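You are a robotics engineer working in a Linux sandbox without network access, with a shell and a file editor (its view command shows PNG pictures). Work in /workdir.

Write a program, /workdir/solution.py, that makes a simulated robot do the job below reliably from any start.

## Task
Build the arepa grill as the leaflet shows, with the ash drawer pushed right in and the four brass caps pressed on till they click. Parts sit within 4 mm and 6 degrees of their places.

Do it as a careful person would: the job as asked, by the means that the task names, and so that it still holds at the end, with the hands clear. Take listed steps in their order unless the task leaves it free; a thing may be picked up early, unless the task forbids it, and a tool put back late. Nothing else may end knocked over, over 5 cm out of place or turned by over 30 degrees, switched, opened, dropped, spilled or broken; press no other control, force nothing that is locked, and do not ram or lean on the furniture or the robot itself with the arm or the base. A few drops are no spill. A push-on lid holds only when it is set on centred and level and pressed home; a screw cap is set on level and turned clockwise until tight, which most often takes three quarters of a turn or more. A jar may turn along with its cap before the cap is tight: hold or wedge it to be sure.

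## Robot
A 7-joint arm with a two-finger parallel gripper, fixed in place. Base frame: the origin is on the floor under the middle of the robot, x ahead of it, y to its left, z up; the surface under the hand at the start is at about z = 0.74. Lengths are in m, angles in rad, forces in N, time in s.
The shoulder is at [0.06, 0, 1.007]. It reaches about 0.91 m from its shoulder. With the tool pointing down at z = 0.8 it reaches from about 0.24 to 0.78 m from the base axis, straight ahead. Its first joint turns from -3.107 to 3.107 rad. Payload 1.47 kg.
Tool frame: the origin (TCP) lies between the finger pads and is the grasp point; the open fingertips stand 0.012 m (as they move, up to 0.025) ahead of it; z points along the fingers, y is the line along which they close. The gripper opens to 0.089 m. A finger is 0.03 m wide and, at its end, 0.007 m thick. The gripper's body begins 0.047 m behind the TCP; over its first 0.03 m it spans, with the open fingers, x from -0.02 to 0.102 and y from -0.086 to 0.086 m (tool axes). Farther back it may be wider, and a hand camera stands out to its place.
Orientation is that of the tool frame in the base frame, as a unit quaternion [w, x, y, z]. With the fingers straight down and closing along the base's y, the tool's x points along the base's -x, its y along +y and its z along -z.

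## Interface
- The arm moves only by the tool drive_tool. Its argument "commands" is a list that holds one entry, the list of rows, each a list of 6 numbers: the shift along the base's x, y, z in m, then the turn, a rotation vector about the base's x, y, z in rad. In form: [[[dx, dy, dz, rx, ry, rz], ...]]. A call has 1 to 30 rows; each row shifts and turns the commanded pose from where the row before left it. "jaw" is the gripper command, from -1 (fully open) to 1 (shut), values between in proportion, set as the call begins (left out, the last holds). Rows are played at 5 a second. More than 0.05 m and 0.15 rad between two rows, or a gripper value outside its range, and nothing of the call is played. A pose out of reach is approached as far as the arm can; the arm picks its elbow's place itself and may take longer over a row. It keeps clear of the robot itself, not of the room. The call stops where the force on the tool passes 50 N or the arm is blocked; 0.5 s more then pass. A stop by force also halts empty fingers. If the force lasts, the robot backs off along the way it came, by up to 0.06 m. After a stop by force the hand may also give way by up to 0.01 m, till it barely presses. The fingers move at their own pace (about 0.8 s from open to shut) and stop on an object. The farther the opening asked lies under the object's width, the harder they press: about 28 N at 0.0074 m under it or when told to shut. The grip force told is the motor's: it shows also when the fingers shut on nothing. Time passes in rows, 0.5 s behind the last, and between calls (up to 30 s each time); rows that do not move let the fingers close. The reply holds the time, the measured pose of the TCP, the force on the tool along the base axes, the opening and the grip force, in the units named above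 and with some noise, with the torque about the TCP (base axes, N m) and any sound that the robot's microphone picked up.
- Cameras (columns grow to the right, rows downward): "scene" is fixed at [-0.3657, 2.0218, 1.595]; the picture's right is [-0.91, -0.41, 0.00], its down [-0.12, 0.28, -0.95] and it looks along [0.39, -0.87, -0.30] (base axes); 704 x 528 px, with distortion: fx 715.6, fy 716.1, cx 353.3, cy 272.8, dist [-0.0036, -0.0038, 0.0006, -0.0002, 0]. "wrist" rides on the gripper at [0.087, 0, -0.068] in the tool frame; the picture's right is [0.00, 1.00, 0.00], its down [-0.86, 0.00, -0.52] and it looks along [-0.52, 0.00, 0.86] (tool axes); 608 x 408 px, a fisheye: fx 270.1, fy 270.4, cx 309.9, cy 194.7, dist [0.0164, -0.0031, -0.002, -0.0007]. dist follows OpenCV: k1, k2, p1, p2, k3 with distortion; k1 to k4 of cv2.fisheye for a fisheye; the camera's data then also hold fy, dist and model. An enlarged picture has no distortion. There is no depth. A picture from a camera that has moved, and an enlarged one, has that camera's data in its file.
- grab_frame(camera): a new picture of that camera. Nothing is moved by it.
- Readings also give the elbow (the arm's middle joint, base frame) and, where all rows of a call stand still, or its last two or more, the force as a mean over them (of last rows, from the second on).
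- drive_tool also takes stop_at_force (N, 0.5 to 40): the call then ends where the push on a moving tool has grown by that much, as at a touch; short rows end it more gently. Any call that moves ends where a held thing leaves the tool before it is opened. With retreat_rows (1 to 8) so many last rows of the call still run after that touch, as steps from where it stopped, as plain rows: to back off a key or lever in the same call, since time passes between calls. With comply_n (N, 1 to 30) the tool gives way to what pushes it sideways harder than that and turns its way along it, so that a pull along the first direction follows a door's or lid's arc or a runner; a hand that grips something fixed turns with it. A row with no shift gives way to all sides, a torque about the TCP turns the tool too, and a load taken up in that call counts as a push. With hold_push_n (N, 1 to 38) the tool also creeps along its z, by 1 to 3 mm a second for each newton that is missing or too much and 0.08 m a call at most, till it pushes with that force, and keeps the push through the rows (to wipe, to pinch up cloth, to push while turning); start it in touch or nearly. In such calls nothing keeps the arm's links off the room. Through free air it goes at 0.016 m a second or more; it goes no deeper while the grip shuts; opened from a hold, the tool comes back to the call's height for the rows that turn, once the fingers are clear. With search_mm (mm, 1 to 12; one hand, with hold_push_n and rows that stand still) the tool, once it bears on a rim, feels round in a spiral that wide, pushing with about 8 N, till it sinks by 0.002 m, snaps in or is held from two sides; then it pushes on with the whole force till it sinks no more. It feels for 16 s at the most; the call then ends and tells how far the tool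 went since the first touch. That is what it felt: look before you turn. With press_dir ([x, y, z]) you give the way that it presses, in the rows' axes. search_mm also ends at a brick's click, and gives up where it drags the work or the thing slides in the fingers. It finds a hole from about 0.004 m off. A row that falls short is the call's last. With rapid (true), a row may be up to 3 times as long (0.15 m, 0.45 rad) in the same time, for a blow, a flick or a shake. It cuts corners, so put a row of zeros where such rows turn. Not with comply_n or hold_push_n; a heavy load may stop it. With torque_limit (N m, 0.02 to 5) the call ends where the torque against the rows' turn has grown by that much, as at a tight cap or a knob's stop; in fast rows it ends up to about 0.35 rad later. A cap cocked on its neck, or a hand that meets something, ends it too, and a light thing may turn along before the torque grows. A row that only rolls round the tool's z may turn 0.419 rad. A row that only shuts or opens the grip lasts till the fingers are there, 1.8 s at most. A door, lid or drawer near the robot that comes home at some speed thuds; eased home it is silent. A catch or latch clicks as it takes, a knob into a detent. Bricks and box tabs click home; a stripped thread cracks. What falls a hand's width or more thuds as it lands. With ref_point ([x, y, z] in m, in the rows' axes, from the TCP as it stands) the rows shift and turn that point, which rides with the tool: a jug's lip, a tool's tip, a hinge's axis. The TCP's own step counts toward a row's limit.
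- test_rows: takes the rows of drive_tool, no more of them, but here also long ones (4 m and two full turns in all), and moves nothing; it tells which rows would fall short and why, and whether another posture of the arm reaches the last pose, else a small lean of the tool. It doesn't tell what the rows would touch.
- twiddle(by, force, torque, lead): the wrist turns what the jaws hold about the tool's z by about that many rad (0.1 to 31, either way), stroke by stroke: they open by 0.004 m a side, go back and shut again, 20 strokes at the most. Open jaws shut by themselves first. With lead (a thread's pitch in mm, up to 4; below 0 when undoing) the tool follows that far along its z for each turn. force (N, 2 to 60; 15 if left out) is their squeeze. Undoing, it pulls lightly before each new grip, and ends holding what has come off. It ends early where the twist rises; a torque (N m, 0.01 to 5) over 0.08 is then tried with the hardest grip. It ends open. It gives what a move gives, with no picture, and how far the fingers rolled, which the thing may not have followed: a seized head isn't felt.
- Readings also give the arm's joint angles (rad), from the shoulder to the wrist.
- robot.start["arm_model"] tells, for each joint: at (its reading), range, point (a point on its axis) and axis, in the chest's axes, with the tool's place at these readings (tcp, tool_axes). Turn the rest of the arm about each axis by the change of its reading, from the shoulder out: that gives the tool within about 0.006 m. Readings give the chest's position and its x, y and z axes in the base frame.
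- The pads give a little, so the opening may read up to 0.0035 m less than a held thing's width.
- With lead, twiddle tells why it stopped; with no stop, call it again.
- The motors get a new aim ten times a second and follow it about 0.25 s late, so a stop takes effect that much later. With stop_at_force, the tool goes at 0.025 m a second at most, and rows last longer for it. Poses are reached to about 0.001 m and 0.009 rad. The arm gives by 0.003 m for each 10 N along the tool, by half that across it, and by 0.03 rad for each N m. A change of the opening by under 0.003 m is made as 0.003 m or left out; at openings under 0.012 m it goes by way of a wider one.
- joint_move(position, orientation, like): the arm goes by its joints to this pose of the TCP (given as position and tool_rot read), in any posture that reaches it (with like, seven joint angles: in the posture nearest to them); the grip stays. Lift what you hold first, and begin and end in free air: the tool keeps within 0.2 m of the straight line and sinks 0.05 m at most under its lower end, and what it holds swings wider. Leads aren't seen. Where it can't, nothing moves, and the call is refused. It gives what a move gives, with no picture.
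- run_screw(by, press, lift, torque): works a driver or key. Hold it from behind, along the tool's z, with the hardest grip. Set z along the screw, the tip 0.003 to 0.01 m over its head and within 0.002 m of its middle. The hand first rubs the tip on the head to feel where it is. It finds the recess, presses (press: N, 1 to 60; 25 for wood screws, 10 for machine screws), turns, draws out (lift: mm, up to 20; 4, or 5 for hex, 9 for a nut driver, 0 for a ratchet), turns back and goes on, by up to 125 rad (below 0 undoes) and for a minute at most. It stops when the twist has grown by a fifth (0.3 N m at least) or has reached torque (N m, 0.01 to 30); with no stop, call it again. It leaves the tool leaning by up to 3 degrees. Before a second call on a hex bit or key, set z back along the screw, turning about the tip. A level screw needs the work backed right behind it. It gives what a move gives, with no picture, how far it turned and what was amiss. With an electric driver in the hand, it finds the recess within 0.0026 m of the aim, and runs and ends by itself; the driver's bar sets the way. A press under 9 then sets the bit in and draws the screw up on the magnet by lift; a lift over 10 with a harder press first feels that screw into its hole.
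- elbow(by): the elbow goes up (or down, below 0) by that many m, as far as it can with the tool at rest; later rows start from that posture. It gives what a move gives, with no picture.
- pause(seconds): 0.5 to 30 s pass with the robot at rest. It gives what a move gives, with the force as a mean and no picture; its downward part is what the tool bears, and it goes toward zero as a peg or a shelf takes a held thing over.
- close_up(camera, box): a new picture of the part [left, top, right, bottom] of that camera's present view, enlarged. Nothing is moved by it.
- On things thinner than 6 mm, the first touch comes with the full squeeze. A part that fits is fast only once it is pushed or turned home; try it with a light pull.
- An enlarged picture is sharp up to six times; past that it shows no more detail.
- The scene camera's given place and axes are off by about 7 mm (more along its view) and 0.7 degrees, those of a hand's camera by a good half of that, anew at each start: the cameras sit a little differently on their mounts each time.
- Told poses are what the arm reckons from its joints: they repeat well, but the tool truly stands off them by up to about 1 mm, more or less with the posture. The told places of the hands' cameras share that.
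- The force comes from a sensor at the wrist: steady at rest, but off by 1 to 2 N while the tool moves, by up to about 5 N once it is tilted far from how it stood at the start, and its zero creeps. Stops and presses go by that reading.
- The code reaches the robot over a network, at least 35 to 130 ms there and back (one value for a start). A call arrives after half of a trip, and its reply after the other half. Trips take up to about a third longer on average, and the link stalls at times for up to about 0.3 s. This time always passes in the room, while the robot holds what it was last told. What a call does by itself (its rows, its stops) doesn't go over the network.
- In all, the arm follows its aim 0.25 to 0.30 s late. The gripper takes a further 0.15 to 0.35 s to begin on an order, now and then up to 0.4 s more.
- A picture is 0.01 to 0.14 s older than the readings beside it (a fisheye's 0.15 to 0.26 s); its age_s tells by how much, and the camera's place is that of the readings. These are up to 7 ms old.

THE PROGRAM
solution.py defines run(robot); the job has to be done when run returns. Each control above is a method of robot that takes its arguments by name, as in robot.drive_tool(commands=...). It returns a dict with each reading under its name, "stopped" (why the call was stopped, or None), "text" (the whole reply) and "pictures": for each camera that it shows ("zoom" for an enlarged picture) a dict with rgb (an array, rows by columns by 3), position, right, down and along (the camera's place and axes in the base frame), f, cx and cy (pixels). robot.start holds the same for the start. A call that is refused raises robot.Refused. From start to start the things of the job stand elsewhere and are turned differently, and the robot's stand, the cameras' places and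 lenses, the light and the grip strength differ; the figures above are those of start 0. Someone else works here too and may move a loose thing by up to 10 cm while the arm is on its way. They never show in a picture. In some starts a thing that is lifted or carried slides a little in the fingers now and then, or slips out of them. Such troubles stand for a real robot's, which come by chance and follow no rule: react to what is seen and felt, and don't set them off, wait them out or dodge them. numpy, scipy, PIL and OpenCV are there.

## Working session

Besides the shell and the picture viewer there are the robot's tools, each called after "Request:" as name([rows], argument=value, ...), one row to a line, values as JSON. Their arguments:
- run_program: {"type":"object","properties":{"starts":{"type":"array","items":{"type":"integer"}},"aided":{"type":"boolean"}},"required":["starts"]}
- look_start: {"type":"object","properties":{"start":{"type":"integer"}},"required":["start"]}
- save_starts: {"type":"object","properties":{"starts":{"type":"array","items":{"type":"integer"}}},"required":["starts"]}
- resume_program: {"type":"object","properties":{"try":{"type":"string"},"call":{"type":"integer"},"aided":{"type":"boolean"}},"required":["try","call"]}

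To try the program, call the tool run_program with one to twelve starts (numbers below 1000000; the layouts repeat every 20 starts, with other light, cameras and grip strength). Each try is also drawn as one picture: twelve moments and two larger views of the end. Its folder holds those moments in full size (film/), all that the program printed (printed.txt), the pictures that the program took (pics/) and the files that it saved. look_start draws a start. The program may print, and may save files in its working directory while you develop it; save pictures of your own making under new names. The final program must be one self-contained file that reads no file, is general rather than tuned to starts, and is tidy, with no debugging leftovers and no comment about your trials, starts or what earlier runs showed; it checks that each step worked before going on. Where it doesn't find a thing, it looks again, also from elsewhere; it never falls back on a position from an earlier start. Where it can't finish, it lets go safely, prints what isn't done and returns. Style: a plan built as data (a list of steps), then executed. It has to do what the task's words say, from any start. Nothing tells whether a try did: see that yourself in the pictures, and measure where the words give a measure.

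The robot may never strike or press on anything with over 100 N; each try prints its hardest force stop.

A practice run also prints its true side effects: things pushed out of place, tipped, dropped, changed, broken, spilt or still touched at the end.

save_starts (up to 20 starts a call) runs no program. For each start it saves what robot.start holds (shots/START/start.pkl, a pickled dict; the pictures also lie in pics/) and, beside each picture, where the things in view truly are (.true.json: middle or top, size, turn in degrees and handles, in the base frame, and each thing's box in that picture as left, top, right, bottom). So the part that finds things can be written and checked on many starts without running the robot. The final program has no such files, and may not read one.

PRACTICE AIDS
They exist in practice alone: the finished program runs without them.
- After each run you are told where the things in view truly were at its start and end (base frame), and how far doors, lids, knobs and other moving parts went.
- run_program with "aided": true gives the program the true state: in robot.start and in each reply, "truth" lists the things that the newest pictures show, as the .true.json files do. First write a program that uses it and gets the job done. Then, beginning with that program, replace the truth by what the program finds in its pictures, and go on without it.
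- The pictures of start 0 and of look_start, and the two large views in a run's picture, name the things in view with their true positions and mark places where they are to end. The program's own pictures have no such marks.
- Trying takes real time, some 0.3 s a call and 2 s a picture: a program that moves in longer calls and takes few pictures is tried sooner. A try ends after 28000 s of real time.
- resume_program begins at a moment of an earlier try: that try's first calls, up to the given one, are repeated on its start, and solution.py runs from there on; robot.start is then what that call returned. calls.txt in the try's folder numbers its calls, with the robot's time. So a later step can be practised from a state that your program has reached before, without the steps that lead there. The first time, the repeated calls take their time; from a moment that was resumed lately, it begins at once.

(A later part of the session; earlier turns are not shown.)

```bash
cd /workdir && cat src/45_scene.py
```

```text
# ------------------------------------------------------------------------------- what is known

class Thing:
    """A part or a fixture. Its pose is kept relative to what carries it, if anything does."""

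    def __init__(self, name, pose, carrier=None):
        self.name, self.shape, self.carrier = name, SHAPES[name], carrier
        self.pose, self.failed_grips = pose, Counter()

    @property
    def pose(self):
        return self.local if self.carrier is None else self.carrier.pose @ self.local

    @pose.setter
    def pose(self, pose):
        self.local = pose if self.carrier is None else inv(self.carrier.pose) @ pose

    def hand_over(self, carrier):
        pose, self.carrier = self.pose, carrier
        self.pose = pose

    def corners(self):
        return apply(self.pose, self.shape.corners)

    def middle(self):
        return apply(self.pose, self.shape.middle)


class Scene:
    """The things of the job, the bench's top, and the clutter that has to be left alone."""

    def __init__(self, height):
        self.height, self.things = height, []
        self.to_edge = self.to_clutter = np.ones(GRID.shape[:2])

    def named(self, *names):
        return [thing for thing in self.things if thing.name in names]

    def group(self, thing):
        """A thing and all that it carries."""
        return [other for other in self.things if thing in (other, other.carrier)]

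    def group_shape(self, thing):
        return loaded_shape(thing.name, [(other.name, other.local) for other in self.things if other.carrier is thing])

    def solids(self, without=()):
        return [(thing.shape, thing.pose) for thing in self.things if thing not in without]

    def cover(self, things):
        return np.any([np.zeros(GRID.shape[:2], bool)] + [footprint(t.shape, t.pose) for t in things], axis=0)

    def clutter_heights(self):
        return np.clip(0.08 - 2 * self.to_clutter, 0.08, 0.22)

    def relief(self, without):
        """How high above the bench things stand in each cell."""
        heights = np.where(self.to_clutter < 0, self.clutter_heights(), 0).astype(np.float32)
        for shape, pose in self.solids(without):
            for solid in (apply(pose, solid) for solid in shape.solids):
                under = filled(heights.shape, cell_of(solid))
                heights[under] = np.maximum(heights[under], solid[:, 2].max() - self.height)
        return heights

    def gaps(self, points, solids):
        """About how far each point is from the solids and the bench."""
        gaps = points[:, 2] - self.height
        for shape, pose in solids:
            local = apply(inv(pose), points)
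            near = np.flatnonzero(shape.beside(local, 20 * MM))
            gaps[near] = np.minimum(gaps[near], shape.distance(local[near]))
        return gaps

    def room(self, tool, opening, solids):
        """How much room the hand has to spare among the solids, the clutter and the bench."""
        points, needed = arm_points(tool, opening)
        aside = values_at(self.to_clutter, points) - 10 * MM
        over = points[:, 2] - self.height - values_at(self.clutter_heights(), points)
        return (np.minimum(self.gaps(points, solids), np.maximum(aside, over)) - needed).min()


# ---------------------------------------------------------------------------------------- grips

# pose: the tool's pose in the part. entry: the same as the fingers go in and out.
Grip = namedtuple("Grip", "cost pose entry width opening")


def grips(point, yaws, width, opening, leans=(0,), cost=0.0):
    """Grips with the fingertips at a point of a part; millimetres and degrees."""
    poses = [(lean, hand(np.array(point) * MM, yaw * DEG, lean * DEG) @ shift(z=-fingertip(width * MM)))
             for yaw in yaws for lean in leans]
    return [Grip(cost + abs(lean) / 30, pose, pose, width * MM, opening * MM) for lean, pose in poses]


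def lying_grips(rest, points, yaws, turns, depths, width, steepest=55):
    """Grips that reach so deep past points of a part that lies in a rest, shifted aside to clear the ground.
    The first points and depths are the best."""
    found, leans = [], [lean * DEG for lean in (0, 20, -20, 35, -35, 45, -45, 55, -55) if abs(lean) <= steepest]
    for point, depth, yaw, lean in itertools.product(points, depths, yaws, leans):
        tip = hand(apply(rest, np.multiply(point, MM)), yaw * DEG, lean) @ shift(z=depth * MM)
        lacking = 15 * MM * abs(np.sin(lean)) + 1.2 * MM - tip[2, 3]
        pose = inv(rest) @ tip @ shift(x=lacking / np.sin(lean) if lacking > 0 else 0, z=-fingertip(width * MM))
        cost = 5 + abs(lean) + points.index(point) / 3 + 2 * depths.index(depth)
        for turned, spare in itertools.product([turn(z=angle * DEG) @ pose for angle in turns], (20, 9)):
            found.append(Grip(cost - spare / 10, turned, turned, width * MM, (width + spare) * MM))
    return found


def face_grips():
    """Grips on the faces of a panel. Those that lean along the panel reach a little farther."""
    return [grip for yaw, (lean, depth) in itertools.product((0, 180), ((0, 32), (25, 24), (45, 15)))
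            for grip in grips((25 * np.sin(lean * DEG) * np.cos(yaw * DEG), 0, PANEL_TOP - depth), [yaw], 3, 26, [lean])]


def tooth_grips():
    """Grips on the middle tooth of a side panel. They can lean across the panel, and so reach farthest."""
    return [grip for lean in (15, 25, 35)
            for grip in grips((0, 0, NOTCH_FLOOR + 1 + 1.5 * np.tan(lean * DEG)), (90, 270), 19, 23, [lean], 1.5)]


def wall_grips():
    """Grips on the drawer's walls; they do to carry it, but not to slide it in."""
    walls = [((0, DRAWER_BACK - 1.3), 0, 1.0), ((0, DRAWER_FRONT + 1.3), 0, 1.0), ((73.5, 14), 90, 0.8), ((-73.5, 14), 90, 0.8)]
    found = []
    for (middle, along, length), side, lean, offset in itertools.product(walls, (0, 180), (0, 20, 35, 48), (0, 20, 42)):
        yaw = (along + side) * DEG
        x, y = np.array(middle) + (12 - offset * length) * np.array([np.cos(yaw), np.sin(yaw)])
        found += grips((x, y, 4.5 + 15 * np.sin(lean * DEG)), [along + side], 2.6, 26, [lean], 0.5 + offset / 25)
    return found


def rib_grips(sense):
    """Grips on the ribs of the base. A pinch does to slide it (sense 0) but not to turn it; for that the
    fingers stay apart, and bear on the rib from either side like a spanner."""
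    found = []
    for middle, along, width in (((0, STOP_Y), 0, 5), ((RAIL_X, 0), 90, 7.2), ((-RAIL_X, 0), 90, 7.2)):
        for yaw, offset in itertools.product((along, along + 180), [0] if sense else range(-40, 41, 20)):
            point = apply(flat(*middle, PLATE_TOP + 2, along * DEG), [offset, 0, 0])
            if sense:
                bearing_on, loose = grips(point, (yaw + 62 * sense, yaw + 48 * sense), 70, 70)
                found.append(bearing_on._replace(entry=loose.pose))
            else:
                found += grips(point, [yaw], width, 26)
    return found


# grips: those with which the part can be put in its place. turns: the yaws that leave it looking the
# same. mouth: how far above its seat it meets the grill. play: how far above its seat it may be let
# go. lift: how far it is drawn out of its packing.
Kind = namedtuple("Kind", "grips turns mouth play lift")
QUARTERS, HALVES, TWELFTHS = range(0, 360, 90), (0, 180), range(0, 360, 30)
KINDS = {
    "post": Kind(grips((0, 0, 78), QUARTERS, 22, 42)
                 + lying_grips(RESTS["post"][0], [(0, 0, z) for z in (72, 95, 52, 35)], HALVES, QUARTERS, (7, -1.5), 22),
                 QUARTERS, 20 * MM, 9 * MM, 25 * MM),
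    "side panel": Kind(face_grips() + tooth_grips(), HALVES, 95 * MM, 12 * MM, 25 * MM),
    "end panel": Kind(face_grips(), HALVES, 95 * MM, 12 * MM, 25 * MM),
    "drawer": Kind(grips((0, KNOB_Y - 5, 7.5), [-90], 30, 50, (-18,)), [0], 10 * MM, 25 * MM, 10 * MM),
    "grate": Kind(grips((0, 0, 22), (90, 270), 11.4, 40, (0, 20)), HALVES, 67 * MM, 12 * MM, 10 * MM),
    "bar": Kind(grips((0, 0, -4.5), (90, 270), 9.8, 18, (0, 18))
                + lying_grips(RESTS["bar"][0], [(0, y, 0) for y in (0, 25, -25, 45, -45)], [90], HALVES, [4.5], 9.8, 35),
                HALVES, 10 * MM, 5.5 * MM, 15 * MM),
    "cap": Kind(grips((0, 0, 3), TWELFTHS, 28, 48), TWELFTHS, 8 * MM, 6.5 * MM, 10 * MM),
}
CARRYING_GRIPS = {name: kind.grips for name, kind in KINDS.items()} | {
    "drawer": KINDS["drawer"].grips + wall_grips(),
    "cap": (KINDS["cap"].grips + lying_grips(RESTS["cap"][0], [(0, 0, 9)], [0], TWELFTHS, [3.5], 28, 35)
            + [grip for rest in RESTS["cap"][1:] for grip in lying_grips(rest, [(0, 0, 6)], HALVES, TWELFTHS, [4.5], 28)])}
BACK_OFF = shift(z=-58 * MM)


def usable(scene, grip, tool, solids, rise):
    """Whether the hand can come to a pose, work there, and rise from it."""
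    return (all(within_reach(pose) for pose in (tool, tool @ BACK_OFF, shift(z=rise) @ tool))
            and all(scene.room(tool @ shift(z=-back * MM), grip.opening, solids) > 0 for back in (0, 28, 58)))


def serves(scene, part, grip, pose, rise):
    """Whether a grip can be used on a part that is so posed."""
    return usable(scene, grip, pose @ grip.pose, [*scene.solids(without=[part]), (part.shape, pose)], rise)


def choose_grip(scene, part, choices, goals, start=None):
    """The best grip that serves where the part is and at one of the goals, with that goal; or None."""
    kind, start = KINDS[part.name], part.pose if start is None else start
    poses = np.reshape([grip.pose for grip in choices], (-1, 1, 4, 4))
    taking, leaving = start @ poses, np.array(goals) @ poses

    def cost(pair):
        grip, rolls = choices[pair[0]], abs(wrist_roll(taking[pair[0], 0])) + abs(wrist_roll(leaving[tuple(pair)]))
        return grip.cost + 0.3 * rolls + 100 * goals[pair[1]][2, 3] + part.failed_grips[id(grip)]

    @lru_cache(maxsize=None)
    def can_take(number):
        return serves(scene, part, choices[number], start, kind.lift)

    for i, j in sorted(np.argwhere(handy(taking) & handy(leaving)), key=cost):
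        if can_take(i) and serves(scene, part, choices[i], goals[j], kind.mouth + 20 * MM):
            return choices[i], goals[j]
    return None


# ------------------------------------------------------------------------- room on the bench

COARSE = GRID[::2, ::2]


def lattice(x, y, spacing=12):
    """Points that fill a rectangle, given as for box()."""
    (x0, y0, _), (x1, y1, _) = box(x, y, 0)[[0, -1]]
    xs, ys = (np.linspace(a, b, int((b - a) / spacing) + 2) for a, b in ((x0, x1), (y0, y1)))
    return MM * np.array([(x, y, 0) for x in xs for y in ys])


def least_under(field, points, yaws):
    """For each yaw and each coarse cell: the field's least value under the points, laid there."""
    field, result = field[::2, ::2].astype(np.float32), []
    for yaw in yaws:
        cells = np.rint(apply(turn(z=yaw), points)[:, :2] / (2 * CELL)).astype(int)
        kernel = np.zeros([2 * np.abs(cells).max() + 1] * 2, np.uint8)
        kernel[tuple((cells + len(kernel) // 2).T)] = 1
        result.append(cv2.erode(field, kernel))
    return np.array(result)


def free_spots(scene, part, rest, kept_free):
    """Poses in which a part can lie in a rest on the bench with room round it, the nearest first."""
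    others = [thing for thing in scene.things if thing is not part]
    field = np.minimum.reduce([distance_from(scene.cover(others)), distance_from(kept_free) + 15 * MM,
                               scene.to_clutter - 15 * MM, scene.to_edge + 10 * MM])
    size = apply(rest, part.shape.corners).max(axis=0) / MM
    yaws = yaw_of(part.pose @ inv(rest)) + np.array([0] if abs(size[0] - size[1]) < 1 else TWELFTHS) * DEG
    room = least_under(field, lattice(*size[:2]), yaws)[:, ::4, ::4]
    places = COARSE[::4, ::4]
    out = np.linalg.norm(places - SHOULDER[:2], axis=2)
    cost = (np.linalg.norm(places - part.middle()[:2], axis=2) + 0.05 * np.abs(wrap(yaws - yaws[0]))[:, None, None]
            + 10 * np.maximum(45 * MM - room, 0) + 3 * np.maximum(out - 0.58, 0))
    spots = np.argwhere((room > 10 * MM) & (out > 0.28) & (out < 0.78))
    spots = spots[np.argsort(cost[tuple(spots.T)])[:400]]
    return [flat(*places[i, j], scene.height, yaws[k]) @ rest for k, i, j in spots]


Move = namedtuple("Move", "grip release spot")


def moves_to(scene, part, start, spots):
    """The moves by which a part can be taken from a pose, and let go in, or just over, each of the spots."""
    kind = KINDS[part.name]
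    choices = [grip for grip in CARRYING_GRIPS[part.name] if handy(start @ grip.pose) and serves(scene, part, grip, start, kind.lift)]
    for spot in spots:
        goals = [shift(z=drop * MM) @ spot @ turn(z=angle * DEG) for drop in (0, 6, 12) for angle in kind.turns]
        choice = choose_grip(scene, part, choices, goals, start)
        if choice:
            yield Move(*choice, spot)


def first_move(scene, part, kept_free, suits):
    """The first of the moves that bring a part to lie handily in a free spot that suits; or None."""
    spots = [free_spots(scene, part, rest, kept_free) for rest in RESTS[part.name]]
    good = list(itertools.islice(filter(suits, spots[0]), 120))
    for move in moves_to(scene, part, part.pose, good):
        return move
    staging = [move for some in spots for move in itertools.islice(moves_to(scene, part, part.pose, some[::5]), 8)]
    return next((move for move in staging if any(moves_to(scene, part, move.spot, good[::5]))), staging[0] if staging else None)


def over_bare_bench(scene, start, end, without):
    """The corners of a way between two places that leads as little as may be over other things or near the edge."""
    places = GRID[::6, ::6]
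    out = np.linalg.norm(places - SHOULDER[:2], axis=2)
    clear = np.minimum(distance_from(scene.relief(without) > 20 * MM), scene.to_edge - 50 * MM)[::6, ::6]
    toll = (1 + 6 * np.clip(1 - clear / 0.05, 0, 2) + 30 * ((out < 0.27) | (out > 0.74))).ravel()
    one, other = cKDTree(places.reshape(-1, 2)).query_pairs(14 * CELL, output_type="ndarray").T
    places = places.reshape(-1, 2)
    lengths = np.linalg.norm(places[one] - places[other], axis=1) * (toll[one] + toll[other])
    first, last = (np.linalg.norm(places - place[:2], axis=1).argmin() for place in (start, end))
    graph = sparse.csr_matrix((lengths, (one, other)), shape=(len(places),) * 2)
    path, onward = [first], csgraph.dijkstra(graph, directed=False, indices=last, return_predecessors=True)[1]
    while onward[path[-1]] >= 0:
        path.append(onward[path[-1]])
    return cv2.approxPolyDP(places[path].astype(np.float32), 15 * MM, False)[:, 0]


BASE_AREA = lattice(125, 90)
LANE_AREA = lattice(78, (-245, -90))
DRAWER_SEAT = part_pose(0, STOP_Y - 2.5 - DRAWER_BACK, PLATE_TOP)
DRAWER_RUN = 145 * MM


def workable(base, spare=0):
    """Whether the arm reaches all of the grill, and can slide the drawer in, with the base so posed."""
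    knob = base @ DRAWER_SEAT @ KINDS["drawer"].grips[0].pose
    entry = base @ shift(y=-DRAWER_RUN, z=0.06) @ DRAWER_SEAT @ KINDS["drawer"].grips[0].pose
    corners = apply(base, box(SOCKET_X, SOCKET_Y, (240, 240))[::2] * MM)
    return (max(abs(wrist_roll(knob)), abs(wrist_roll(entry))) < (160 - 10 * spare) * DEG
            and 0.17 + 0.02 * spare < stretch(entry) < 0.6
            and all(stretch(hand(corner, 0)) < 0.62 - 0.02 * spare for corner in corners))


SENSES = (None, 0, 1, -1)


def shortest_ways(allowed, toll, start):
    """The cost of the way from start to each allowed (yaw, x, y) cell, and the node before each node.

    Each cell has a node for each of the SENSES: let go, being slid, being turned left, or right."""
    count = len(toll)
    nodes, cells = np.full(allowed.shape, -1, np.int32), np.arange(count, dtype=np.int32)
    nodes[allowed] = cells
    ends = np.tile(cells[:, None], (len(SENSES), 1, 10))
    lengths = np.full(ends.shape, 0.1)
    for layer, sense in list(enumerate(SENSES))[1:]:
        ends[0, :, layer] += layer * count
        for link, move in enumerate(itertools.product([sense], (-1, 0, 1), (-1, 0, 1))):
            end = np.roll(nodes, np.negative(move), axis=(0, 1, 2))[allowed]
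            end = np.where(end < 0, cells, end)
            ends[layer, :, link] = layer * count + end
            lengths[layer, :, link] = np.linalg.norm(np.multiply(move, (8, 5, 5))) * MM * toll[end]
    graph = sparse.csr_matrix((lengths.ravel(), ends.ravel(), np.arange(0, ends.size + 1, 10, dtype=np.int32)))
    way, before = csgraph.dijkstra(graph, indices=nodes[start], return_predecessors=True)
    return way[:count], before


def base_route(scene, reluctance):
    """The legs, each a sense and a list of poses, by which the base is brought to where it can be built
    up with the drawer's lane free.

    The route keeps off what is fixed. Caps and the grate are gone round where that is cheap. The base
    stays where it is unless another place is better by the reluctance."""
    base = scene.named("base")[0]
    about = [thing for thing in scene.things if thing not in scene.group(base)]
    yaws = yaw_of(base.pose) + np.arange(0, 360, 5) * DEG
    fixed = scene.cover([thing for thing in about if thing.name not in ("cap", "grate")])
    fixed = np.minimum(distance_from(fixed), scene.to_clutter - 10 * MM)
    grate = distance_from(scene.cover([thing for thing in about if thing.name == "grate"]))
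    room, inland = least_under(fixed, BASE_AREA, yaws), scene.to_edge[::2, ::2]
    start = (0, *np.rint((base.pose[:2, 3] - COARSE[0, 0]) / (2 * CELL)).astype(int))
    allowed = ((room > min(room[start], 3 * MM) - 3 * MM) & (inland > min(0.09, inland[start[1:]] - 5 * MM))
               & (np.linalg.norm(COARSE - base.pose[:2, 3], axis=2) < 0.22))
    k, i, j = np.nonzero(allowed)
    places, angles = COARSE[i, j] - COARSE[start[1:]] + base.pose[:2, 3], yaws[k]

    def lack(field, area, wanted):
        return np.clip(1 - least_under(field, area, yaws)[allowed] / wanted, 0, 1) ** 2

    def caps_near(area, wanted):
        count = 0
        for cap in (thing for thing in about if thing.name == "cap"):
            local = ((cap.pose[:2, 3] - places) @ [1, 1j]) * np.exp(-1j * angles)
            local = np.column_stack([local.real, local.imag])
            gap = np.linalg.norm(local - np.clip(local, area[0, :2], area[-1, :2]), axis=1)
            count = count + np.clip((wanted - gap) / (12 * MM) + 1, 0, 1)
        return count

    toll = (1 + 25 * np.clip(1 - room[allowed] / 0.02, 0, 1.5) ** 2 + 6 * caps_near(BASE_AREA, 0.022)
            + 8 * lack(grate, BASE_AREA, 0.02))
    way, before = shortest_ways(allowed, toll, start)
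    unfit = (6 * lack(fixed, BASE_AREA, 0.025) + 12 * lack(fixed, LANE_AREA, 0.025)
             + 8 * lack(scene.to_clutter, BASE_AREA, 0.04) + 6 * lack(scene.to_edge, BASE_AREA, 0.015)
             + 0.5 * (caps_near(BASE_AREA, 0.056) + caps_near(LANE_AREA, 0.022))
             + lack(grate, BASE_AREA, 0.02) + lack(grate, LANE_AREA, 0.02) + reluctance * (way > 0))
    goals = np.flatnonzero((np.abs(wrap(angles + 90 * DEG)) < 70 * DEG) & np.isfinite(way))
    for node in goals[np.argsort((way + unfit)[goals])]:
        if workable(flat(*places[node], scene.height, angles[node]), spare=way[node] > 0):
            path, legs = [node], []
            while before[path[0]] >= 0:
                path.insert(0, before[path[0]])
            for sense, leg in itertools.groupby(path, lambda node: SENSES[node // len(way)]):
                cells = np.array(list(leg)) % len(way)
                steps = np.pad(np.column_stack([places[cells], np.unwrap(angles[cells])]), ((2, 2), (0, 0)), mode="edge")
                steps = ndimage.gaussian_filter1d(steps, 1.2, axis=0)
                legs.append((sense, [flat(x, y, scene.height, yaw) for x, y, yaw in steps]))
            return legs[1::2]
    raise Trouble("there is no room to build the grill")


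def working_area(route):
    """The cells that the base sweeps along some poses, and those that the hand needs round the last."""
    def area(pose, points):
        return filled(GRID.shape[:2], cell_of(apply(pose, points)))

    swept = grown(np.any([area(pose, BASE_AREA) for pose in route], axis=0) | area(route[-1], LANE_AREA), 12 * MM)
    return swept, grown(area(route[-1], BASE_AREA), 40 * MM)
```

```bash
cd /workdir && sed -n 1,330p src/50_job.py
```

```text
# -------------------------------------------------------------------------------------- the job

BENCH_HEIGHT = 0.74
CRUISE = 0.165
SEEN, PLAINLY_SEEN = 0.45, 0.72
DRAWER_PUSH = grips((0, -93.3, 5), [-90], 0, 0, (-18,))[0].pose


def spreads(*rows):
    """Expected shifts (millimetres) and turns (degrees) of a thing: the usual ones, then wider ones."""
    return np.array(rows) * np.repeat([MM, DEG], 3)


FROM_ABOVE = spreads([7, 7, 0, 0, 0, 3.5], [16, 16, 0, 0, 0, 8])
UNDERFOOT = spreads([2.5, 2.5, 0, 0, 0, 1.2], [8, 8, 0, 0, 0, 4])
LYING = spreads([4, 4, 1, 0, 0, 2], [12, 12, 1, 0, 0, 6])
STANDING = spreads([3, 3, 0.7, 1.2, 0.7, 1.5], [5, 5, 3, 3, 2, 3])
CRADLED = spreads([0.8, 1.5, 0.3, 0, 0, 0.3], [2, 3, 1, 0.5, 0, 1])
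IN_HAND = spreads([1.2, 0.7, 1, 0.7, 0.6, 0.7], [4, 0.7, 4, 1, 3, 1], [9, 0.7, 9, 1, 9, 1])
AT_REST = {"post": STANDING, "side panel": STANDING, "end panel": STANDING, "bar": CRADLED,
           "drawer": LYING, "grate": LYING, "cap": LYING * [1, 1, 1, 0, 0, 0]}
SEARCH_PLACES = np.array(list(itertools.product((0.42, 0.68), (-0.5, -0.25, 0, 0.25, 0.5))))


def lies_in(pose, seat):
    distance, angle = apart(pose, seat)
    return distance < 4 * MM and angle < 5 * DEG


def between_rails(pose):
    """Whether the drawer, so posed in the base, can be pushed the rest of its way."""
    aside, out, above = np.abs(pose - DRAWER_SEAT)[:3, 3]
    return aside < 8 * MM and out < DRAWER_RUN - 10 * MM and above < 12 * MM and apart(pose, DRAWER_SEAT)[1] < 10 * DEG


class Builder:
    """Carries out the steps of the plan."""

    def __init__(self, robot):
        self.arm, self.scene = Arm(robot), Scene(BENCH_HEIGHT)
        self.base, self.fitted = None, []
        # The part that is being dealt with, its grip, where it was and what carried it, and its seat in the base.
        self.part = self.held_by = self.taken_from = self.taken_off = self.seat = None
        self.astray = False

    # ------------------------------------------------------------------------------ getting about

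    def raised(self, tool, clearance=CRUISE):
        """The pose, lifted till the hand is so far above the bench."""
        lowest = arm_points(tool, self.arm.opening)[0][:, 2].min()
        return pulled_in(shift(z=max(self.scene.height + clearance - lowest, 0)) @ tool)

    def detour(self, goal):
        """Poses by which a small held part goes round other things, among which it would be hard to get at if it fell."""
        held, direct = self.held, self.arm.poses_through([goal], 0.5)
        if not held or held.shape.radius > 70 * MM:
            return []
        grasp = held.local @ shift(*held.shape.middle)
        corners = over_bare_bench(self.scene, held.middle(), (goal @ grasp)[:3, 3], without=[held])
        run, low = np.cumsum(np.linalg.norm(np.diff(corners, axis=0), axis=1)), min(self.arm.aim[2, 3], goal[2, 3])
        tools = [direct[round(part / run[-1] * (len(direct) - 1))] for part in run[:-1]]
        return [shift(*corner - (tool @ grasp)[:2, 3], low - tool[2, 3]) @ tool for corner, tool in zip(corners[1:], tools)]

    def crossing(self, goal):
        """Poses that lead from above the tool to above a goal. The empty hand goes over the whole kit; a
        part is carried no higher than the things on its way demand."""
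        arm, scene, held = self.arm, self.scene, self.held
        poses = np.array([pulled_in(pose) for pose in arm.poses_through([*self.detour(goal), goal], 0.6 if held else 0.9)])
        floor = np.maximum(cv2.dilate(scene.relief(without=[held]), disc(20 * MM)) + 20 * MM, 0 if held else CRUISE)
        load = apply(held.local, held.shape.skin(8 * MM)) if held else np.zeros((0, 3))
        ways = [np.vstack([arm_points(pose, arm.opening)[0], apply(pose, load)]) for pose in poses]
        lacking = np.array([(scene.height + values_at(floor, way) - way[:, 2]).max() for way in ways])
        lacking[[0, -1]] = np.maximum(lacking[[0, -1]], 0)
        least = poses[:, 2, 3] + lacking
        arch = np.minimum(np.maximum.accumulate(least), np.maximum.accumulate(least[::-1])[::-1])
        count = np.arange(len(arch))
        poses[:, 2, 3] = (arch - 25 * MM * np.maximum(np.abs(count - count[:, None]) - 1, 0)).max(axis=1)
        return [pulled_in(pose) for pose in poses]

    def travel(self, goal, opening=None):
        """Rises, crosses the bench, and comes down to a pose."""
        arm = self.arm
        if self.held:
            opening = None
        elif arm.twisted:
            self.unfold()
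        arm.lift_elbow()
        if opening is not None and abs(opening - arm.opening) > 2 * MM:
            arm.move(self.raised(arm.aim))
        arm.move(*self.crossing(goal), goal, pace=0.9 if self.held else 1.0, opening=opening)

    def unfold(self):
        """Rises well clear of the bench, and gives the arm its plainest posture."""
        arm, out = self.arm, bearing(self.arm.pose)
        arm.move(self.raised(arm.aim), self.raised(arm.aim, 0.3))
        arm.unfold(hand(apply(flat(*SHOULDER[:2], self.scene.height, out), [0.44, 0, 0.33]), out))

    def vantage(self, pose, height):
        """A pose from which the camera looks down on a place; the more steeply, the farther out it is."""
        out = bearing(pose)
        lean = np.interp(np.linalg.norm(pose[:2, 3] - SHOULDER[:2]), [0.33, 0.5], [0, CAMERA_SLANT])
        spot = apply(flat(*pose[:2, 3], self.scene.height, out), [-0.02 - 0.09 * lean, 0, height])
        return self.raised(hand(spot, out, lean))

    def three_sides(self, place):
        """Poses from which the camera looks down on a place from three sides."""
        out = np.linalg.norm(place[:2] - SHOULDER[:2])
        middle = flat(*SHOULDER[:2], 0, bearing(shift(*place))) @ shift(x=np.clip(out, 0.47, 0.7))
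        return [self.vantage(middle @ shift(*offset), 0.24) for offset in ((0, 0.11), (-0.1 if out > 0.6 else 0.1, 0), (0, -0.11))]

    def standpoint(self, part, tool):
        """Where to look at a part from, with the fingers drawn back to this pose: a panel is hard to judge edge-on."""
        sides = [shift(z=12 * MM) @ tool @ shift(y=y) for y in (-40 * MM, 40 * MM)]
        return min(sides, key=lambda side: abs(stretch(side) - 0.4)) if "panel" in part.name else tool

    # ------------------------------------------------------------------------------------ looking

    def sight(self, thing, view, choices, pivot=None):
        """Fits a thing, with all that it carries, to a view; tells how surely it is there, if at all."""
        shape, others = self.scene.group_shape(thing), self.scene.solids(without=self.scene.group(thing))
        best = Fit(thing.pose, 0.0, 0)
        for spread in choices:
            if best.support < PLAINLY_SEEN or thing is self.held:
                found = fit(shape, thing.pose, [view], spread, others, pivot)
                best = found if found.support > best.support + 0.07 else best
        if best.support > SEEN:
            thing.pose = best.pose
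            return best.support
        return 0.0

    def close_up(self, thing, margin=8):
        return self.arm.look_at(np.vstack([other.corners() for other in self.scene.group(thing)]), margin)

    def sight_part(self, part):
        """Whether a part is seen from here, about where it should be."""
        if part.carrier is None:
            return self.sight(part, self.close_up(part), LYING, level_axes(part.shape, part.pose))
        return self.sight(part, self.close_up(part), AT_REST[part.name])

    def glance(self, thing, turns=(0,)):
        """Whether a thing lies on the bench about where it was, after one of the turns, as seen from here."""
        view, last, found = self.close_up(thing, 14), thing.pose, []
        for angle in turns:
            thing.pose = last @ turn(z=angle * DEG)
            found.append((self.sight(thing, view, FROM_ABOVE, level_axes(thing.shape, thing.pose)), thing.pose))
        support, thing.pose = max(found, key=lambda pair: pair[0])
        return support > 0

    def inspect(self, thing, turns=(0,)):
        """The same, as seen from right above it."""
        self.travel(self.vantage(thing.pose, 0.26 if thing is self.base and self.fitted else 0.22), FULL_OPENING)
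        return self.glance(thing, turns)

    def tour(self, stations, look):
        """The views that look gives at each of the stations, from the nearer end on."""
        views, nearer_last = [], apart(self.arm.pose, stations[-1])[0] < apart(self.arm.pose, stations[0])[0]
        for station in stations[::-1] if nearer_last else stations:
            self.travel(station, FULL_OPENING)
            views.append(look())
        return views

    def scan(self):
        """Views of the whole bench from above."""
        stations = [hand((0.52, y, self.scene.height + 0.37), 0, CAMERA_SLANT) for y in np.linspace(0.44, -0.44, 5)]
        return self.tour(stations, self.arm.look)

    def locate(self, thing, turns=(0,)):
        """Finds a thing on the bench: where it was, else round about, else anywhere."""
        last, others = thing.pose, self.scene.solids(without=self.scene.group(thing))
        if self.inspect(thing, turns):
            return
        if thing.name in RESTS:
            return self.hunt(thing)
        for look_round in (lambda: [self.arm.look()], self.scan):
            found = Bench(look_round(), self.scene.height).find(thing.name, self.scene.group_shape(thing), others)
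            for thing.pose in sorted(found[:4], key=lambda pose: apart(pose, last)[0] > 0.15)[:3]:
                if self.inspect(thing, LOOKALIKES.get(thing.name, [0])):
                    return
        thing.pose = last
        raise Trouble(f"the {thing.name} was not found")

    def hunt(self, part, guesses=()):
        """Finds a part that has fallen or been moved, however it lies: round where it was, else farther off."""
        finder, last = Finder(self.scene, part), part.middle()[:2]
        farther = [place for place in SEARCH_PLACES if values_at(self.scene.to_edge, place) > -50 * MM]
        for place in last, *sorted(farther, key=lambda place: np.linalg.norm(place - last)):
            finds = finder.likeliest(self.tour(self.three_sides(place), self.arm.look), place, [part.pose, *guesses])
            if finds:
                middle = apply(finds[0].pose, part.shape.middle)
                views = self.tour(self.three_sides(middle), lambda: self.arm.look_at(middle + (part.shape.radius + 0.02) * box(1, 1, 0)))
                support, pose = max((find.fitter(find.pose, views) for find in finds), key=lambda pair: pair[0])
                if support > 0.35:
                    part.carrier, part.local = None, pose
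                    return
        raise Trouble(f"the {part.name} was not found")

    def look_round_base(self):
        """Makes sure of where the base is, and of the loose parts near it."""
        self.locate(self.base)
        near = [part for part in self.scene.named("grate", "cap", "drawer")
                if part.carrier is None and apart(part.pose, self.base.pose)[0] < 0.3]
        for part in [part for part in near if not self.glance(part)]:
            self.locate(part)

    def calibrate(self):
        """Learns how the camera sits on the hand, and, by touch, how high the bench is."""
        arm, base, views = self.arm, self.base, []
        out = bearing(base.pose)
        for yaw, lean in ((-90 * DEG, 0), (0, 0), (90 * DEG, 0), (0, CAMERA_SLANT)):
            spot = apply(flat(*base.pose[:3, 3], out + yaw), [-0.02 - 0.04 * lean, 0, 0.22 - 0.05 * lean])
            self.travel(pulled_in(hand(spot, out + yaw, lean)), FULL_OPENING)
            views.append(self.close_up(base, 14))
        _, base.pose, support = fit_mount(views, base.shape, base.pose)
        if support < SEEN:
            raise Trouble("the base is not where it was")
        touch = hand(apply(base.pose, [0, 0, PLATE_TOP * MM + fingertip(0)]), out)
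        self.travel(shift(z=15 * MM) @ touch, 0.0)
        untouched = arm.feel(shift(z=-7 * MM) @ touch, 4, stride=1.5 * MM)
        error = arm.pose[2, 3] - touch[2, 3]
        arm.move(shift(z=40 * MM) @ touch)
        if untouched or abs(error) > 6 * MM:
            raise Trouble("the base was not felt where it was seen")
        self.scene.height += error
        arm.mount_error, base.pose, _ = fit_mount(views, base.shape, shift(z=error) @ base.pose)

    def survey(self):
        """Finds all the parts, and what else is on the bench."""
        scene = self.scene = Scene(self.scene.height)

        def add(name):
            for pose in bench.find(name, loaded_shape(name, PACKED.get(name, ())), scene.solids()):
                thing = Thing(name, pose)
                scene.things += [thing, *(Thing(part, pose @ place, thing) for part, place in PACKED.get(name, ()))]
                return thing
            raise Trouble(f"the {name} was not found")

        views = self.scan()
        bench = Bench(views, scene.height)
        self.base = add("base")
        self.calibrate()
        for view in views:
            view.pose = view.told @ self.arm.mount_error
        bench = Bench(views, scene.height)
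        found = [add(name) for name in ("rack", "grate", "drawer", "holder")]
        caps = bench.caps(scene.solids())[:4]
        if len(caps) < 4:
            raise Trouble("not all the caps were found")
        scene.things += [Thing("cap", pose) for pose in caps]
        top, clutter = bench.top_and_clutter(scene.solids())
        scene.to_edge, scene.to_clutter = distance_from(~top), distance_from(clutter)
        for thing in *found, self.base:
            self.locate(thing, LOOKALIKES.get(thing.name, [0]))

    # ------------------------------------------------------------------------ taking and leaving

    def reach_in(self, tool):
        """Brings the open fingers from just behind a pose to it."""
        self.arm.settle(tool @ BACK_OFF)
        if not self.arm.feel(tool, 8):
            self.arm.move(tool @ BACK_OFF, pace=0.4)
            raise Trouble("the fingers met something")

    def pinch(self, grip):
        self.arm.grip(0)
        if not 0.4 * grip.width < self.arm.opening or abs(self.arm.opening - grip.width) > 4 * MM:
            self.open_and_leave(grip)
            raise Trouble("the fingers did not close on the part")

    def open_and_leave(self, grip):
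        self.arm.grip(min(max(grip.opening, self.arm.opening + 4 * MM), FULL_OPENING))
        self.arm.move(pulled_in(self.arm.aim @ BACK_OFF), pace=0.4)

    @property
    def held(self):
        return self.part if self.part and self.part.carrier is self.arm else None

    @property
    def lost_hold(self):
        return self.held is not None and self.arm.opening < 0.4 * self.held_by.width

    def take(self, part, grip):
        """Picks a part up. A grip that fails is less likely to be chosen again."""
        arm, carrier = self.arm, part.carrier
        self.part, self.held_by, self.taken_from, self.taken_off = part, grip, part.pose, carrier
        part.failed_grips[id(grip)] += 2
        self.travel(self.standpoint(part, part.pose @ grip.pose @ BACK_OFF), grip.opening)
        if not self.sight_part(part):
            if carrier:
                self.locate(carrier)
            self.astray = apart(self.taken_from, part.pose)[0] < 4 * MM
            raise Trouble(f"the {part.name} was not where it had been")
        self.taken_from, self.astray = part.pose, carrier is None
        self.reach_in(part.pose @ grip.pose)
        self.pinch(grip)
        part.carrier, part.local, arm.sounds, self.astray = arm, inv(grip.pose), "", False
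        if not arm.feel(shift(z=KINDS[part.name].lift) @ arm.aim, 30) and not self.lost_hold:
            arm.feel(self.holding(self.taken_from), 10)
            self.let_go(carrier)
            raise Trouble(f"the {part.name} did not come free")
        part.failed_grips[id(grip)] -= 2
        self.check_grip()

    def let_go(self, carrier=None):
        self.held.hand_over(carrier)
        self.open_and_leave(self.held_by)

    def check_grip(self):
        if self.lost_hold:
            raise Trouble(f"the {self.held.name} slipped out of the fingers")

    def holding(self, pose):
        """The tool's pose that gives the held part this pose."""
        return pose @ inv(self.held.local)

    def check_hold(self, view):
        if not self.sight(self.held, view, IN_HAND, pivot=inv(self.held.local)):
            raise Trouble(f"the {self.held.name} is not seen in the fingers")

    def put_down(self, pose, carrier=None):
        """Lowers the held part to a pose, or till it bears on something, and lets go."""
        self.travel(self.holding(shift(z=30 * MM) @ pose))
        self.arm.feel(self.holding(shift(z=-4 * MM) @ pose), 4)
        self.check_grip()
        self.let_go(carrier)

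    def shift_part(self, part, move):
        """Moves a part to a spot on the bench, and sees how it has come to lie."""
        turned_over, self.seat = part.pose[2, :3] @ move.release[2, :3] < np.cos(30 * DEG), None
        self.take(part, move.grip)
```

```bash
cd /workdir && sed -n 330,620p src/50_job.py
```

```text
        self.take(part, move.grip)
        self.put_down(move.release)
        part.pose = move.spot
        if turned_over or not self.inspect(part):
            self.astray = True
            self.recover()

    def recover(self):
        """Puts back a part that is of no use as it is held, and looks for one that has gone astray."""
        part, grip = self.part, self.held_by
        if self.lost_hold:
            part.hand_over(None)
            self.astray = True
            self.arm.grip(grip.opening)
        elif self.held:
            part.failed_grips[id(grip)] += 2
            if self.seat is None or self.taken_off is None and part.failed_grips[id(grip)] > 2:
                self.astray = True
                self.put_down(self.taken_from)
        if self.astray:
            self.hunt(part, [self.taken_from] + ([] if self.seat is None else [self.base.pose @ self.seat]))
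            self.astray = False

    # ----------------------------------------------------------------------------------- the base

    def clear_way(self, route):
        """Moves loose parts out of the way of the base, of the drawer, and of the hand."""
        swept, beside = working_area(route)
        for part in self.scene.named("grate", "cap"):
            if part.carrier is None and (self.scene.cover([part]) & (swept | beside if part.name == "cap" else swept)).any():
                move = first_move(self.scene, part, swept | beside, lambda spot: True)
                if not move:
                    raise Trouble(f"there is no place for the {part.name}")
                self.shift_part(part, move)

    def drag(self, sense, leg):
        """Draws the base along a leg of its route, as far as one grip allows."""
        arm, base, scene = self.arm, self.base, self.scene
        others, way = scene.solids(without=scene.group(base)), unit(leg[-1][:3, 3] - leg[0][:3, 3])

        def merit(grip):
            tools = [pose @ grip.pose for pose in leg]
            free = list(itertools.takewhile(lambda tool: usable(scene, grip, tool, others, 0), tools))
            lever = 0 if sense else np.cross(way, tools[0][:3, 3] - leg[0][:3, 3])[2]
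            return len(free) - 20 * abs(lever) - 0.1 * max(abs(wrist_roll(tool)) for tool in tools), grip, free

        options = [merit(grip) for grip in rib_grips(sense) if usable(scene, grip, base.pose @ grip.entry, scene.solids(), 0)]
        _, grip, tools = max(options, key=lambda option: option[0], default=(0, None, []))
        if len(tools) < 3:
            raise Trouble("the base cannot be gripped")
        self.travel(base.pose @ grip.entry @ BACK_OFF, grip.opening)
        if not self.sight(base, self.close_up(base), UNDERFOOT):
            return
        self.reach_in(base.pose @ grip.entry)
        if not sense:
            self.pinch(grip)
            tools.append(shift(*7 * MM * unit(tools[-1][:3, 3] - tools[-3][:3, 3])) @ tools[-1])
        try:
            pressed = [shift(z=-2 * MM * abs(sense)) @ tool for tool in tools]
            arm.feel(pressed[0], 35)
            for first in range(1, len(pressed), 5):
                some = pressed[first:first + 5]
                rows = [step_between(*pair) / 2 for pair in zip([arm.aim, *some], some) for _ in range(2)]
                if not arm.drive(rows, stop_at_force=35) or sense and abs(arm.torque[2]) < 0.15:
                    break
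            else:
                arm.drive([STILL] * 3)
        finally:
            moved = arm.pose @ inv(grip.pose)
            base.pose = flat(*moved[:2, 3], scene.height, yaw_of(moved))
            if sense:
                arm.feel(arm.aim @ inv(grip.pose) @ grip.entry, 15)
            self.open_and_leave(grip)

    def place_base(self):
        """Brings the base to where the arm can work all round it, and clears the drawer's lane."""
        for number in range(1, 9):
            self.look_round_base()
            legs = base_route(self.scene, reluctance=0.5 * number)
            self.clear_way([self.base.pose, *(pose for _, leg in legs for pose in leg)])
            if not legs:
                return
            self.drag(*legs[0])
        raise Trouble("the base could not be brought into place")

    def clear_lane(self):
        self.look_round_base()
        self.clear_way([self.base.pose])

    # ---------------------------------------------------------------------------- fitting a part

    def at(self, seat, out=0.0, height=0.0):
        """The tool's pose that holds the part so far out of, and above, its seat."""
        return self.holding(self.base.pose @ shift(y=-out, z=height) @ seat)

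    def short_of(self, seat):
        """How far the part still is from its seat, along the base's axes."""
        return (inv(self.base.pose) @ self.part.pose)[:3, 3] - seat[:3, 3]

    def line_up(self, seat, out, height):
        """Carries the held part to a pose off its seat, and sights it and the grill there."""
        part, base = self.held, self.base
        self.travel(self.at(seat, out, height))
        around = np.vstack([apply(base.pose @ seat, part.shape.corners), part.corners()])
        view = self.arm.look_at(np.vstack([around + side for side in box(25, 25, 0) * MM]))
        self.check_hold(view)
        if not self.sight(base, view, UNDERFOOT, pivot=shift(*seat[:3, 3])):
            self.locate(base)
            raise Trouble("the base is not where it was")

    def lower_in(self, seat):
        """Lowers the held part into its seat, and lets go once it is felt to be there."""
        arm, part, mouth = self.arm, self.held, KINDS[self.held.name].mouth
        self.line_up(seat, 0, mouth + 20 * MM)
        arm.settle(self.at(seat, height=mouth + 10 * MM))
        arm.feel(self.at(seat, height=-6 * MM), 10, stride=4 * MM)
        self.check_grip()
        short = self.short_of(seat)[2]
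        if short > KINDS[part.name].play:
            arm.feel(shift(z=mouth + 20 * MM - short) @ arm.aim, 30)
            raise Trouble(f"the {part.name} did not go down")
        self.let_go(self.base)
        self.check_place()

    def slide_in(self, seat):
        """Sets the drawer down before the grill, and runs it in between the rails."""
        arm = self.arm
        self.line_up(seat, DRAWER_RUN + 10 * MM, 100 * MM)
        arm.lift_elbow()
        arm.move(self.at(seat, DRAWER_RUN + 10 * MM, 30 * MM), pace=0.7)
        arm.settle(self.at(seat, DRAWER_RUN, 15 * MM))
        arm.feel(self.at(seat, DRAWER_RUN, 1 * MM), 4)
        arm.feel(self.at(seat, 6 * MM, 1 * MM), 10)
        self.check_grip()
        if -self.short_of(seat)[1] > KINDS["drawer"].play:
            arm.feel(self.at(seat, DRAWER_RUN + 10 * MM, 2 * MM), 30)
            raise Trouble("the drawer did not go in")
        self.let_go(self.base)

    def push(self, contact, way, run, force, done):
        """Pushes with shut fingers, from so far before the pose where they should meet resistance, deeper and
        deeper till done holds for how far before it they are; tells whether it came to that."""
        arm, start = self.arm, shift(*-run * way) @ contact
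        if apart(arm.aim, start @ BACK_OFF)[0] > 60 * MM:
            self.travel(start @ BACK_OFF, 0.0)
        arm.move(start @ BACK_OFF, opening=0.0, pace=0.5)
        arm.move(start, pace=0.4)
        for depth in 10 * MM, 20 * MM, 32 * MM:
            arm.feel(shift(*depth * way) @ contact, force, stride=2 * MM)
            home = done((contact[:3, 3] - arm.pose[:3, 3]) @ way)
            if home:
                break
        arm.move(start, start @ BACK_OFF, pace=0.4)
        return home

    def push_drawer(self):
        run = 25 * MM - self.short_of(self.seat)[1]
        if not self.push(self.base.pose @ self.seat @ DRAWER_PUSH, self.base.pose[:3, 1], run, 10, lambda short: short < 2 * MM):
            self.look_again("did not go right in")
        self.check_place()

    def press_cap(self):
        contact = hand(apply(self.base.pose @ self.seat, [0, 0, CAP_TOP * MM + fingertip(0)]), heading(self.arm.aim))
        if not self.push(contact, np.array([0, 0, -1.0]), 12 * MM, 40, lambda short: "snap" in self.arm.sounds):
            self.look_again("did not click")

    def look_again(self, fault):
        """Reports a fault of the part that is being fitted, and sees to it that the part is looked for."""
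        self.astray = True
        self.locate(self.base)
        raise Trouble(f"the {self.part.name} {fault}")

    def spares(self, name):
        """The parts of that name that are still to be fitted: one that is being dealt with, then the nearest."""
        return sorted((part for part in self.scene.named(name) if part not in self.fitted),
                      key=lambda part: (part is not self.part, np.linalg.norm(part.pose[:2, 3] - SHOULDER[:2])))

    def fetch(self, name, goals):
        """Takes a spare part with a grip that also serves at one of the goals; lays it more handily first, if need be."""
        scene, choices, kept_free = self.scene, KINDS[name].grips, working_area([self.base.pose])[1]
        for _ in range(5):
            for part in self.spares(name):
                choice = choose_grip(scene, part, choices, goals)
                if choice:
                    self.seat = inv(self.base.pose) @ choice[1]
                    return self.take(part, choice[0])
                move = first_move(scene, part, kept_free, lambda spot: choose_grip(scene, part, choices, goals, spot))
                if move:
                    self.shift_part(part, move)
                    break
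            else:
                break
        raise Trouble(f"there is no grip for the {name}")

    def check_place(self):
        """Checks by sight that the part sits in its seat."""
        part = self.part
        part.carrier, part.local = self.base, self.seat
        if self.arm.opening < self.held_by.width:
            self.arm.grip(self.held_by.opening)
        self.arm.settle(self.standpoint(part, self.arm.aim))
        if not self.sight_part(part) or not lies_in(part.local, self.seat):
            self.look_again("is not seen in its place")
        part.local = self.seat

    def mount(self, name, seat, way, finish):
        """Brings a part to its seat in the given way, unless it has been found there after trouble, and finishes it."""
        seats, found_in = [seat @ turn(z=angle * DEG) for angle in KINDS[name].turns], []
        if not self.held and self.part in self.spares(name):
            pose = inv(self.base.pose) @ self.part.pose
            found_in = [seat for seat in seats if lies_in(pose, seat) or name == "drawer" and between_rails(pose)]
        if found_in:
            self.seat = found_in[0]
        else:
            if not self.held:
                self.fetch(name, [self.base.pose @ seat for seat in seats])
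            way(self, self.seat)
        if finish:
            finish(self)
        self.part.carrier, self.part.local = self.base, self.seat
        self.fitted.append(self.part)

    def withdraw(self):
        self.locate(self.base)

    def give_up(self):
        """Puts back what is held, and takes the hand out of the way."""
        with suppress(Trouble, self.arm.robot.Refused):
            if self.held and not self.lost_hold:
                self.put_down(self.taken_from, self.taken_off)
        with suppress(Trouble, self.arm.robot.Refused):
            self.arm.grip(min(self.arm.opening + 20 * MM, FULL_OPENING))
            self.arm.move(self.raised(self.arm.aim, 0.25), pace=0.5)

    def attempt(self, step):
        """Carries out a step, and tries again after trouble till the same one keeps coming up; tells whether it was done."""
        troubles = Counter()
        while max(troubles.values(), default=0) < 4 and troubles.total() < 12:
            try:
                self.recover()
                step.action(self, *step.arguments)
                return True
            except (Trouble, self.arm.robot.Refused) as trouble:
                print(f"{step.title}: {trouble}")
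                troubles[str(trouble)] += 1
        return False


Step = namedtuple("Step", "title action arguments", defaults=[()])
POST_FOOT = SOCKET_TOP - TENON
CORNERS = [(x, y) for y in (SOCKET_Y, -SOCKET_Y) for x in (-SOCKET_X, SOCKET_X)]


def mounting(name, places, way, finish=None):
    """The steps that fit a part in each of the places."""
    return [Step(f"{name} {number} of {len(places)}", Builder.mount, (name, part_pose(*place), way, finish))
            for number, place in enumerate(places, 1)]


PLAN = [
    Step("unfolding the arm", Builder.unfold),
    Step("finding the parts", Builder.survey),
    Step("base", Builder.place_base),
    *mounting("post", [(x, y, POST_FOOT) for x, y in CORNERS], Builder.lower_in),
    *mounting("side panel", [(0, y, SOCKET_TOP) for y in (SOCKET_Y, -SOCKET_Y)], Builder.lower_in),
    *mounting("end panel", [(x, 0, SOCKET_TOP, 90) for x in (-SOCKET_X, SOCKET_X)], Builder.lower_in),
    Step("clearing the drawer's lane", Builder.clear_lane),
    *mounting("drawer", [(0, STOP_Y - 2.5 - DRAWER_BACK, PLATE_TOP)], Builder.slide_in, Builder.push_drawer),
    *mounting("grate", [(0, 0, SOCKET_TOP + LEDGE_TOP)], Builder.lower_in),
    *mounting("bar", [(x, 0, SOCKET_TOP + NOTCH_FLOOR + 5) for x in NOTCHES], Builder.lower_in),
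    *mounting("cap", [(x, y, POST_FOOT + POST_TOP) for x, y in CORNERS], Builder.lower_in, Builder.press_cap),
    Step("withdrawing", Builder.withdraw),
]


def run(robot):
    builder = Builder(robot)
    for number, step in enumerate(PLAN):
        if not builder.attempt(step):
            builder.give_up()
            print("Not done:", ", ".join(step.title for step in PLAN[number:]))
            return
```

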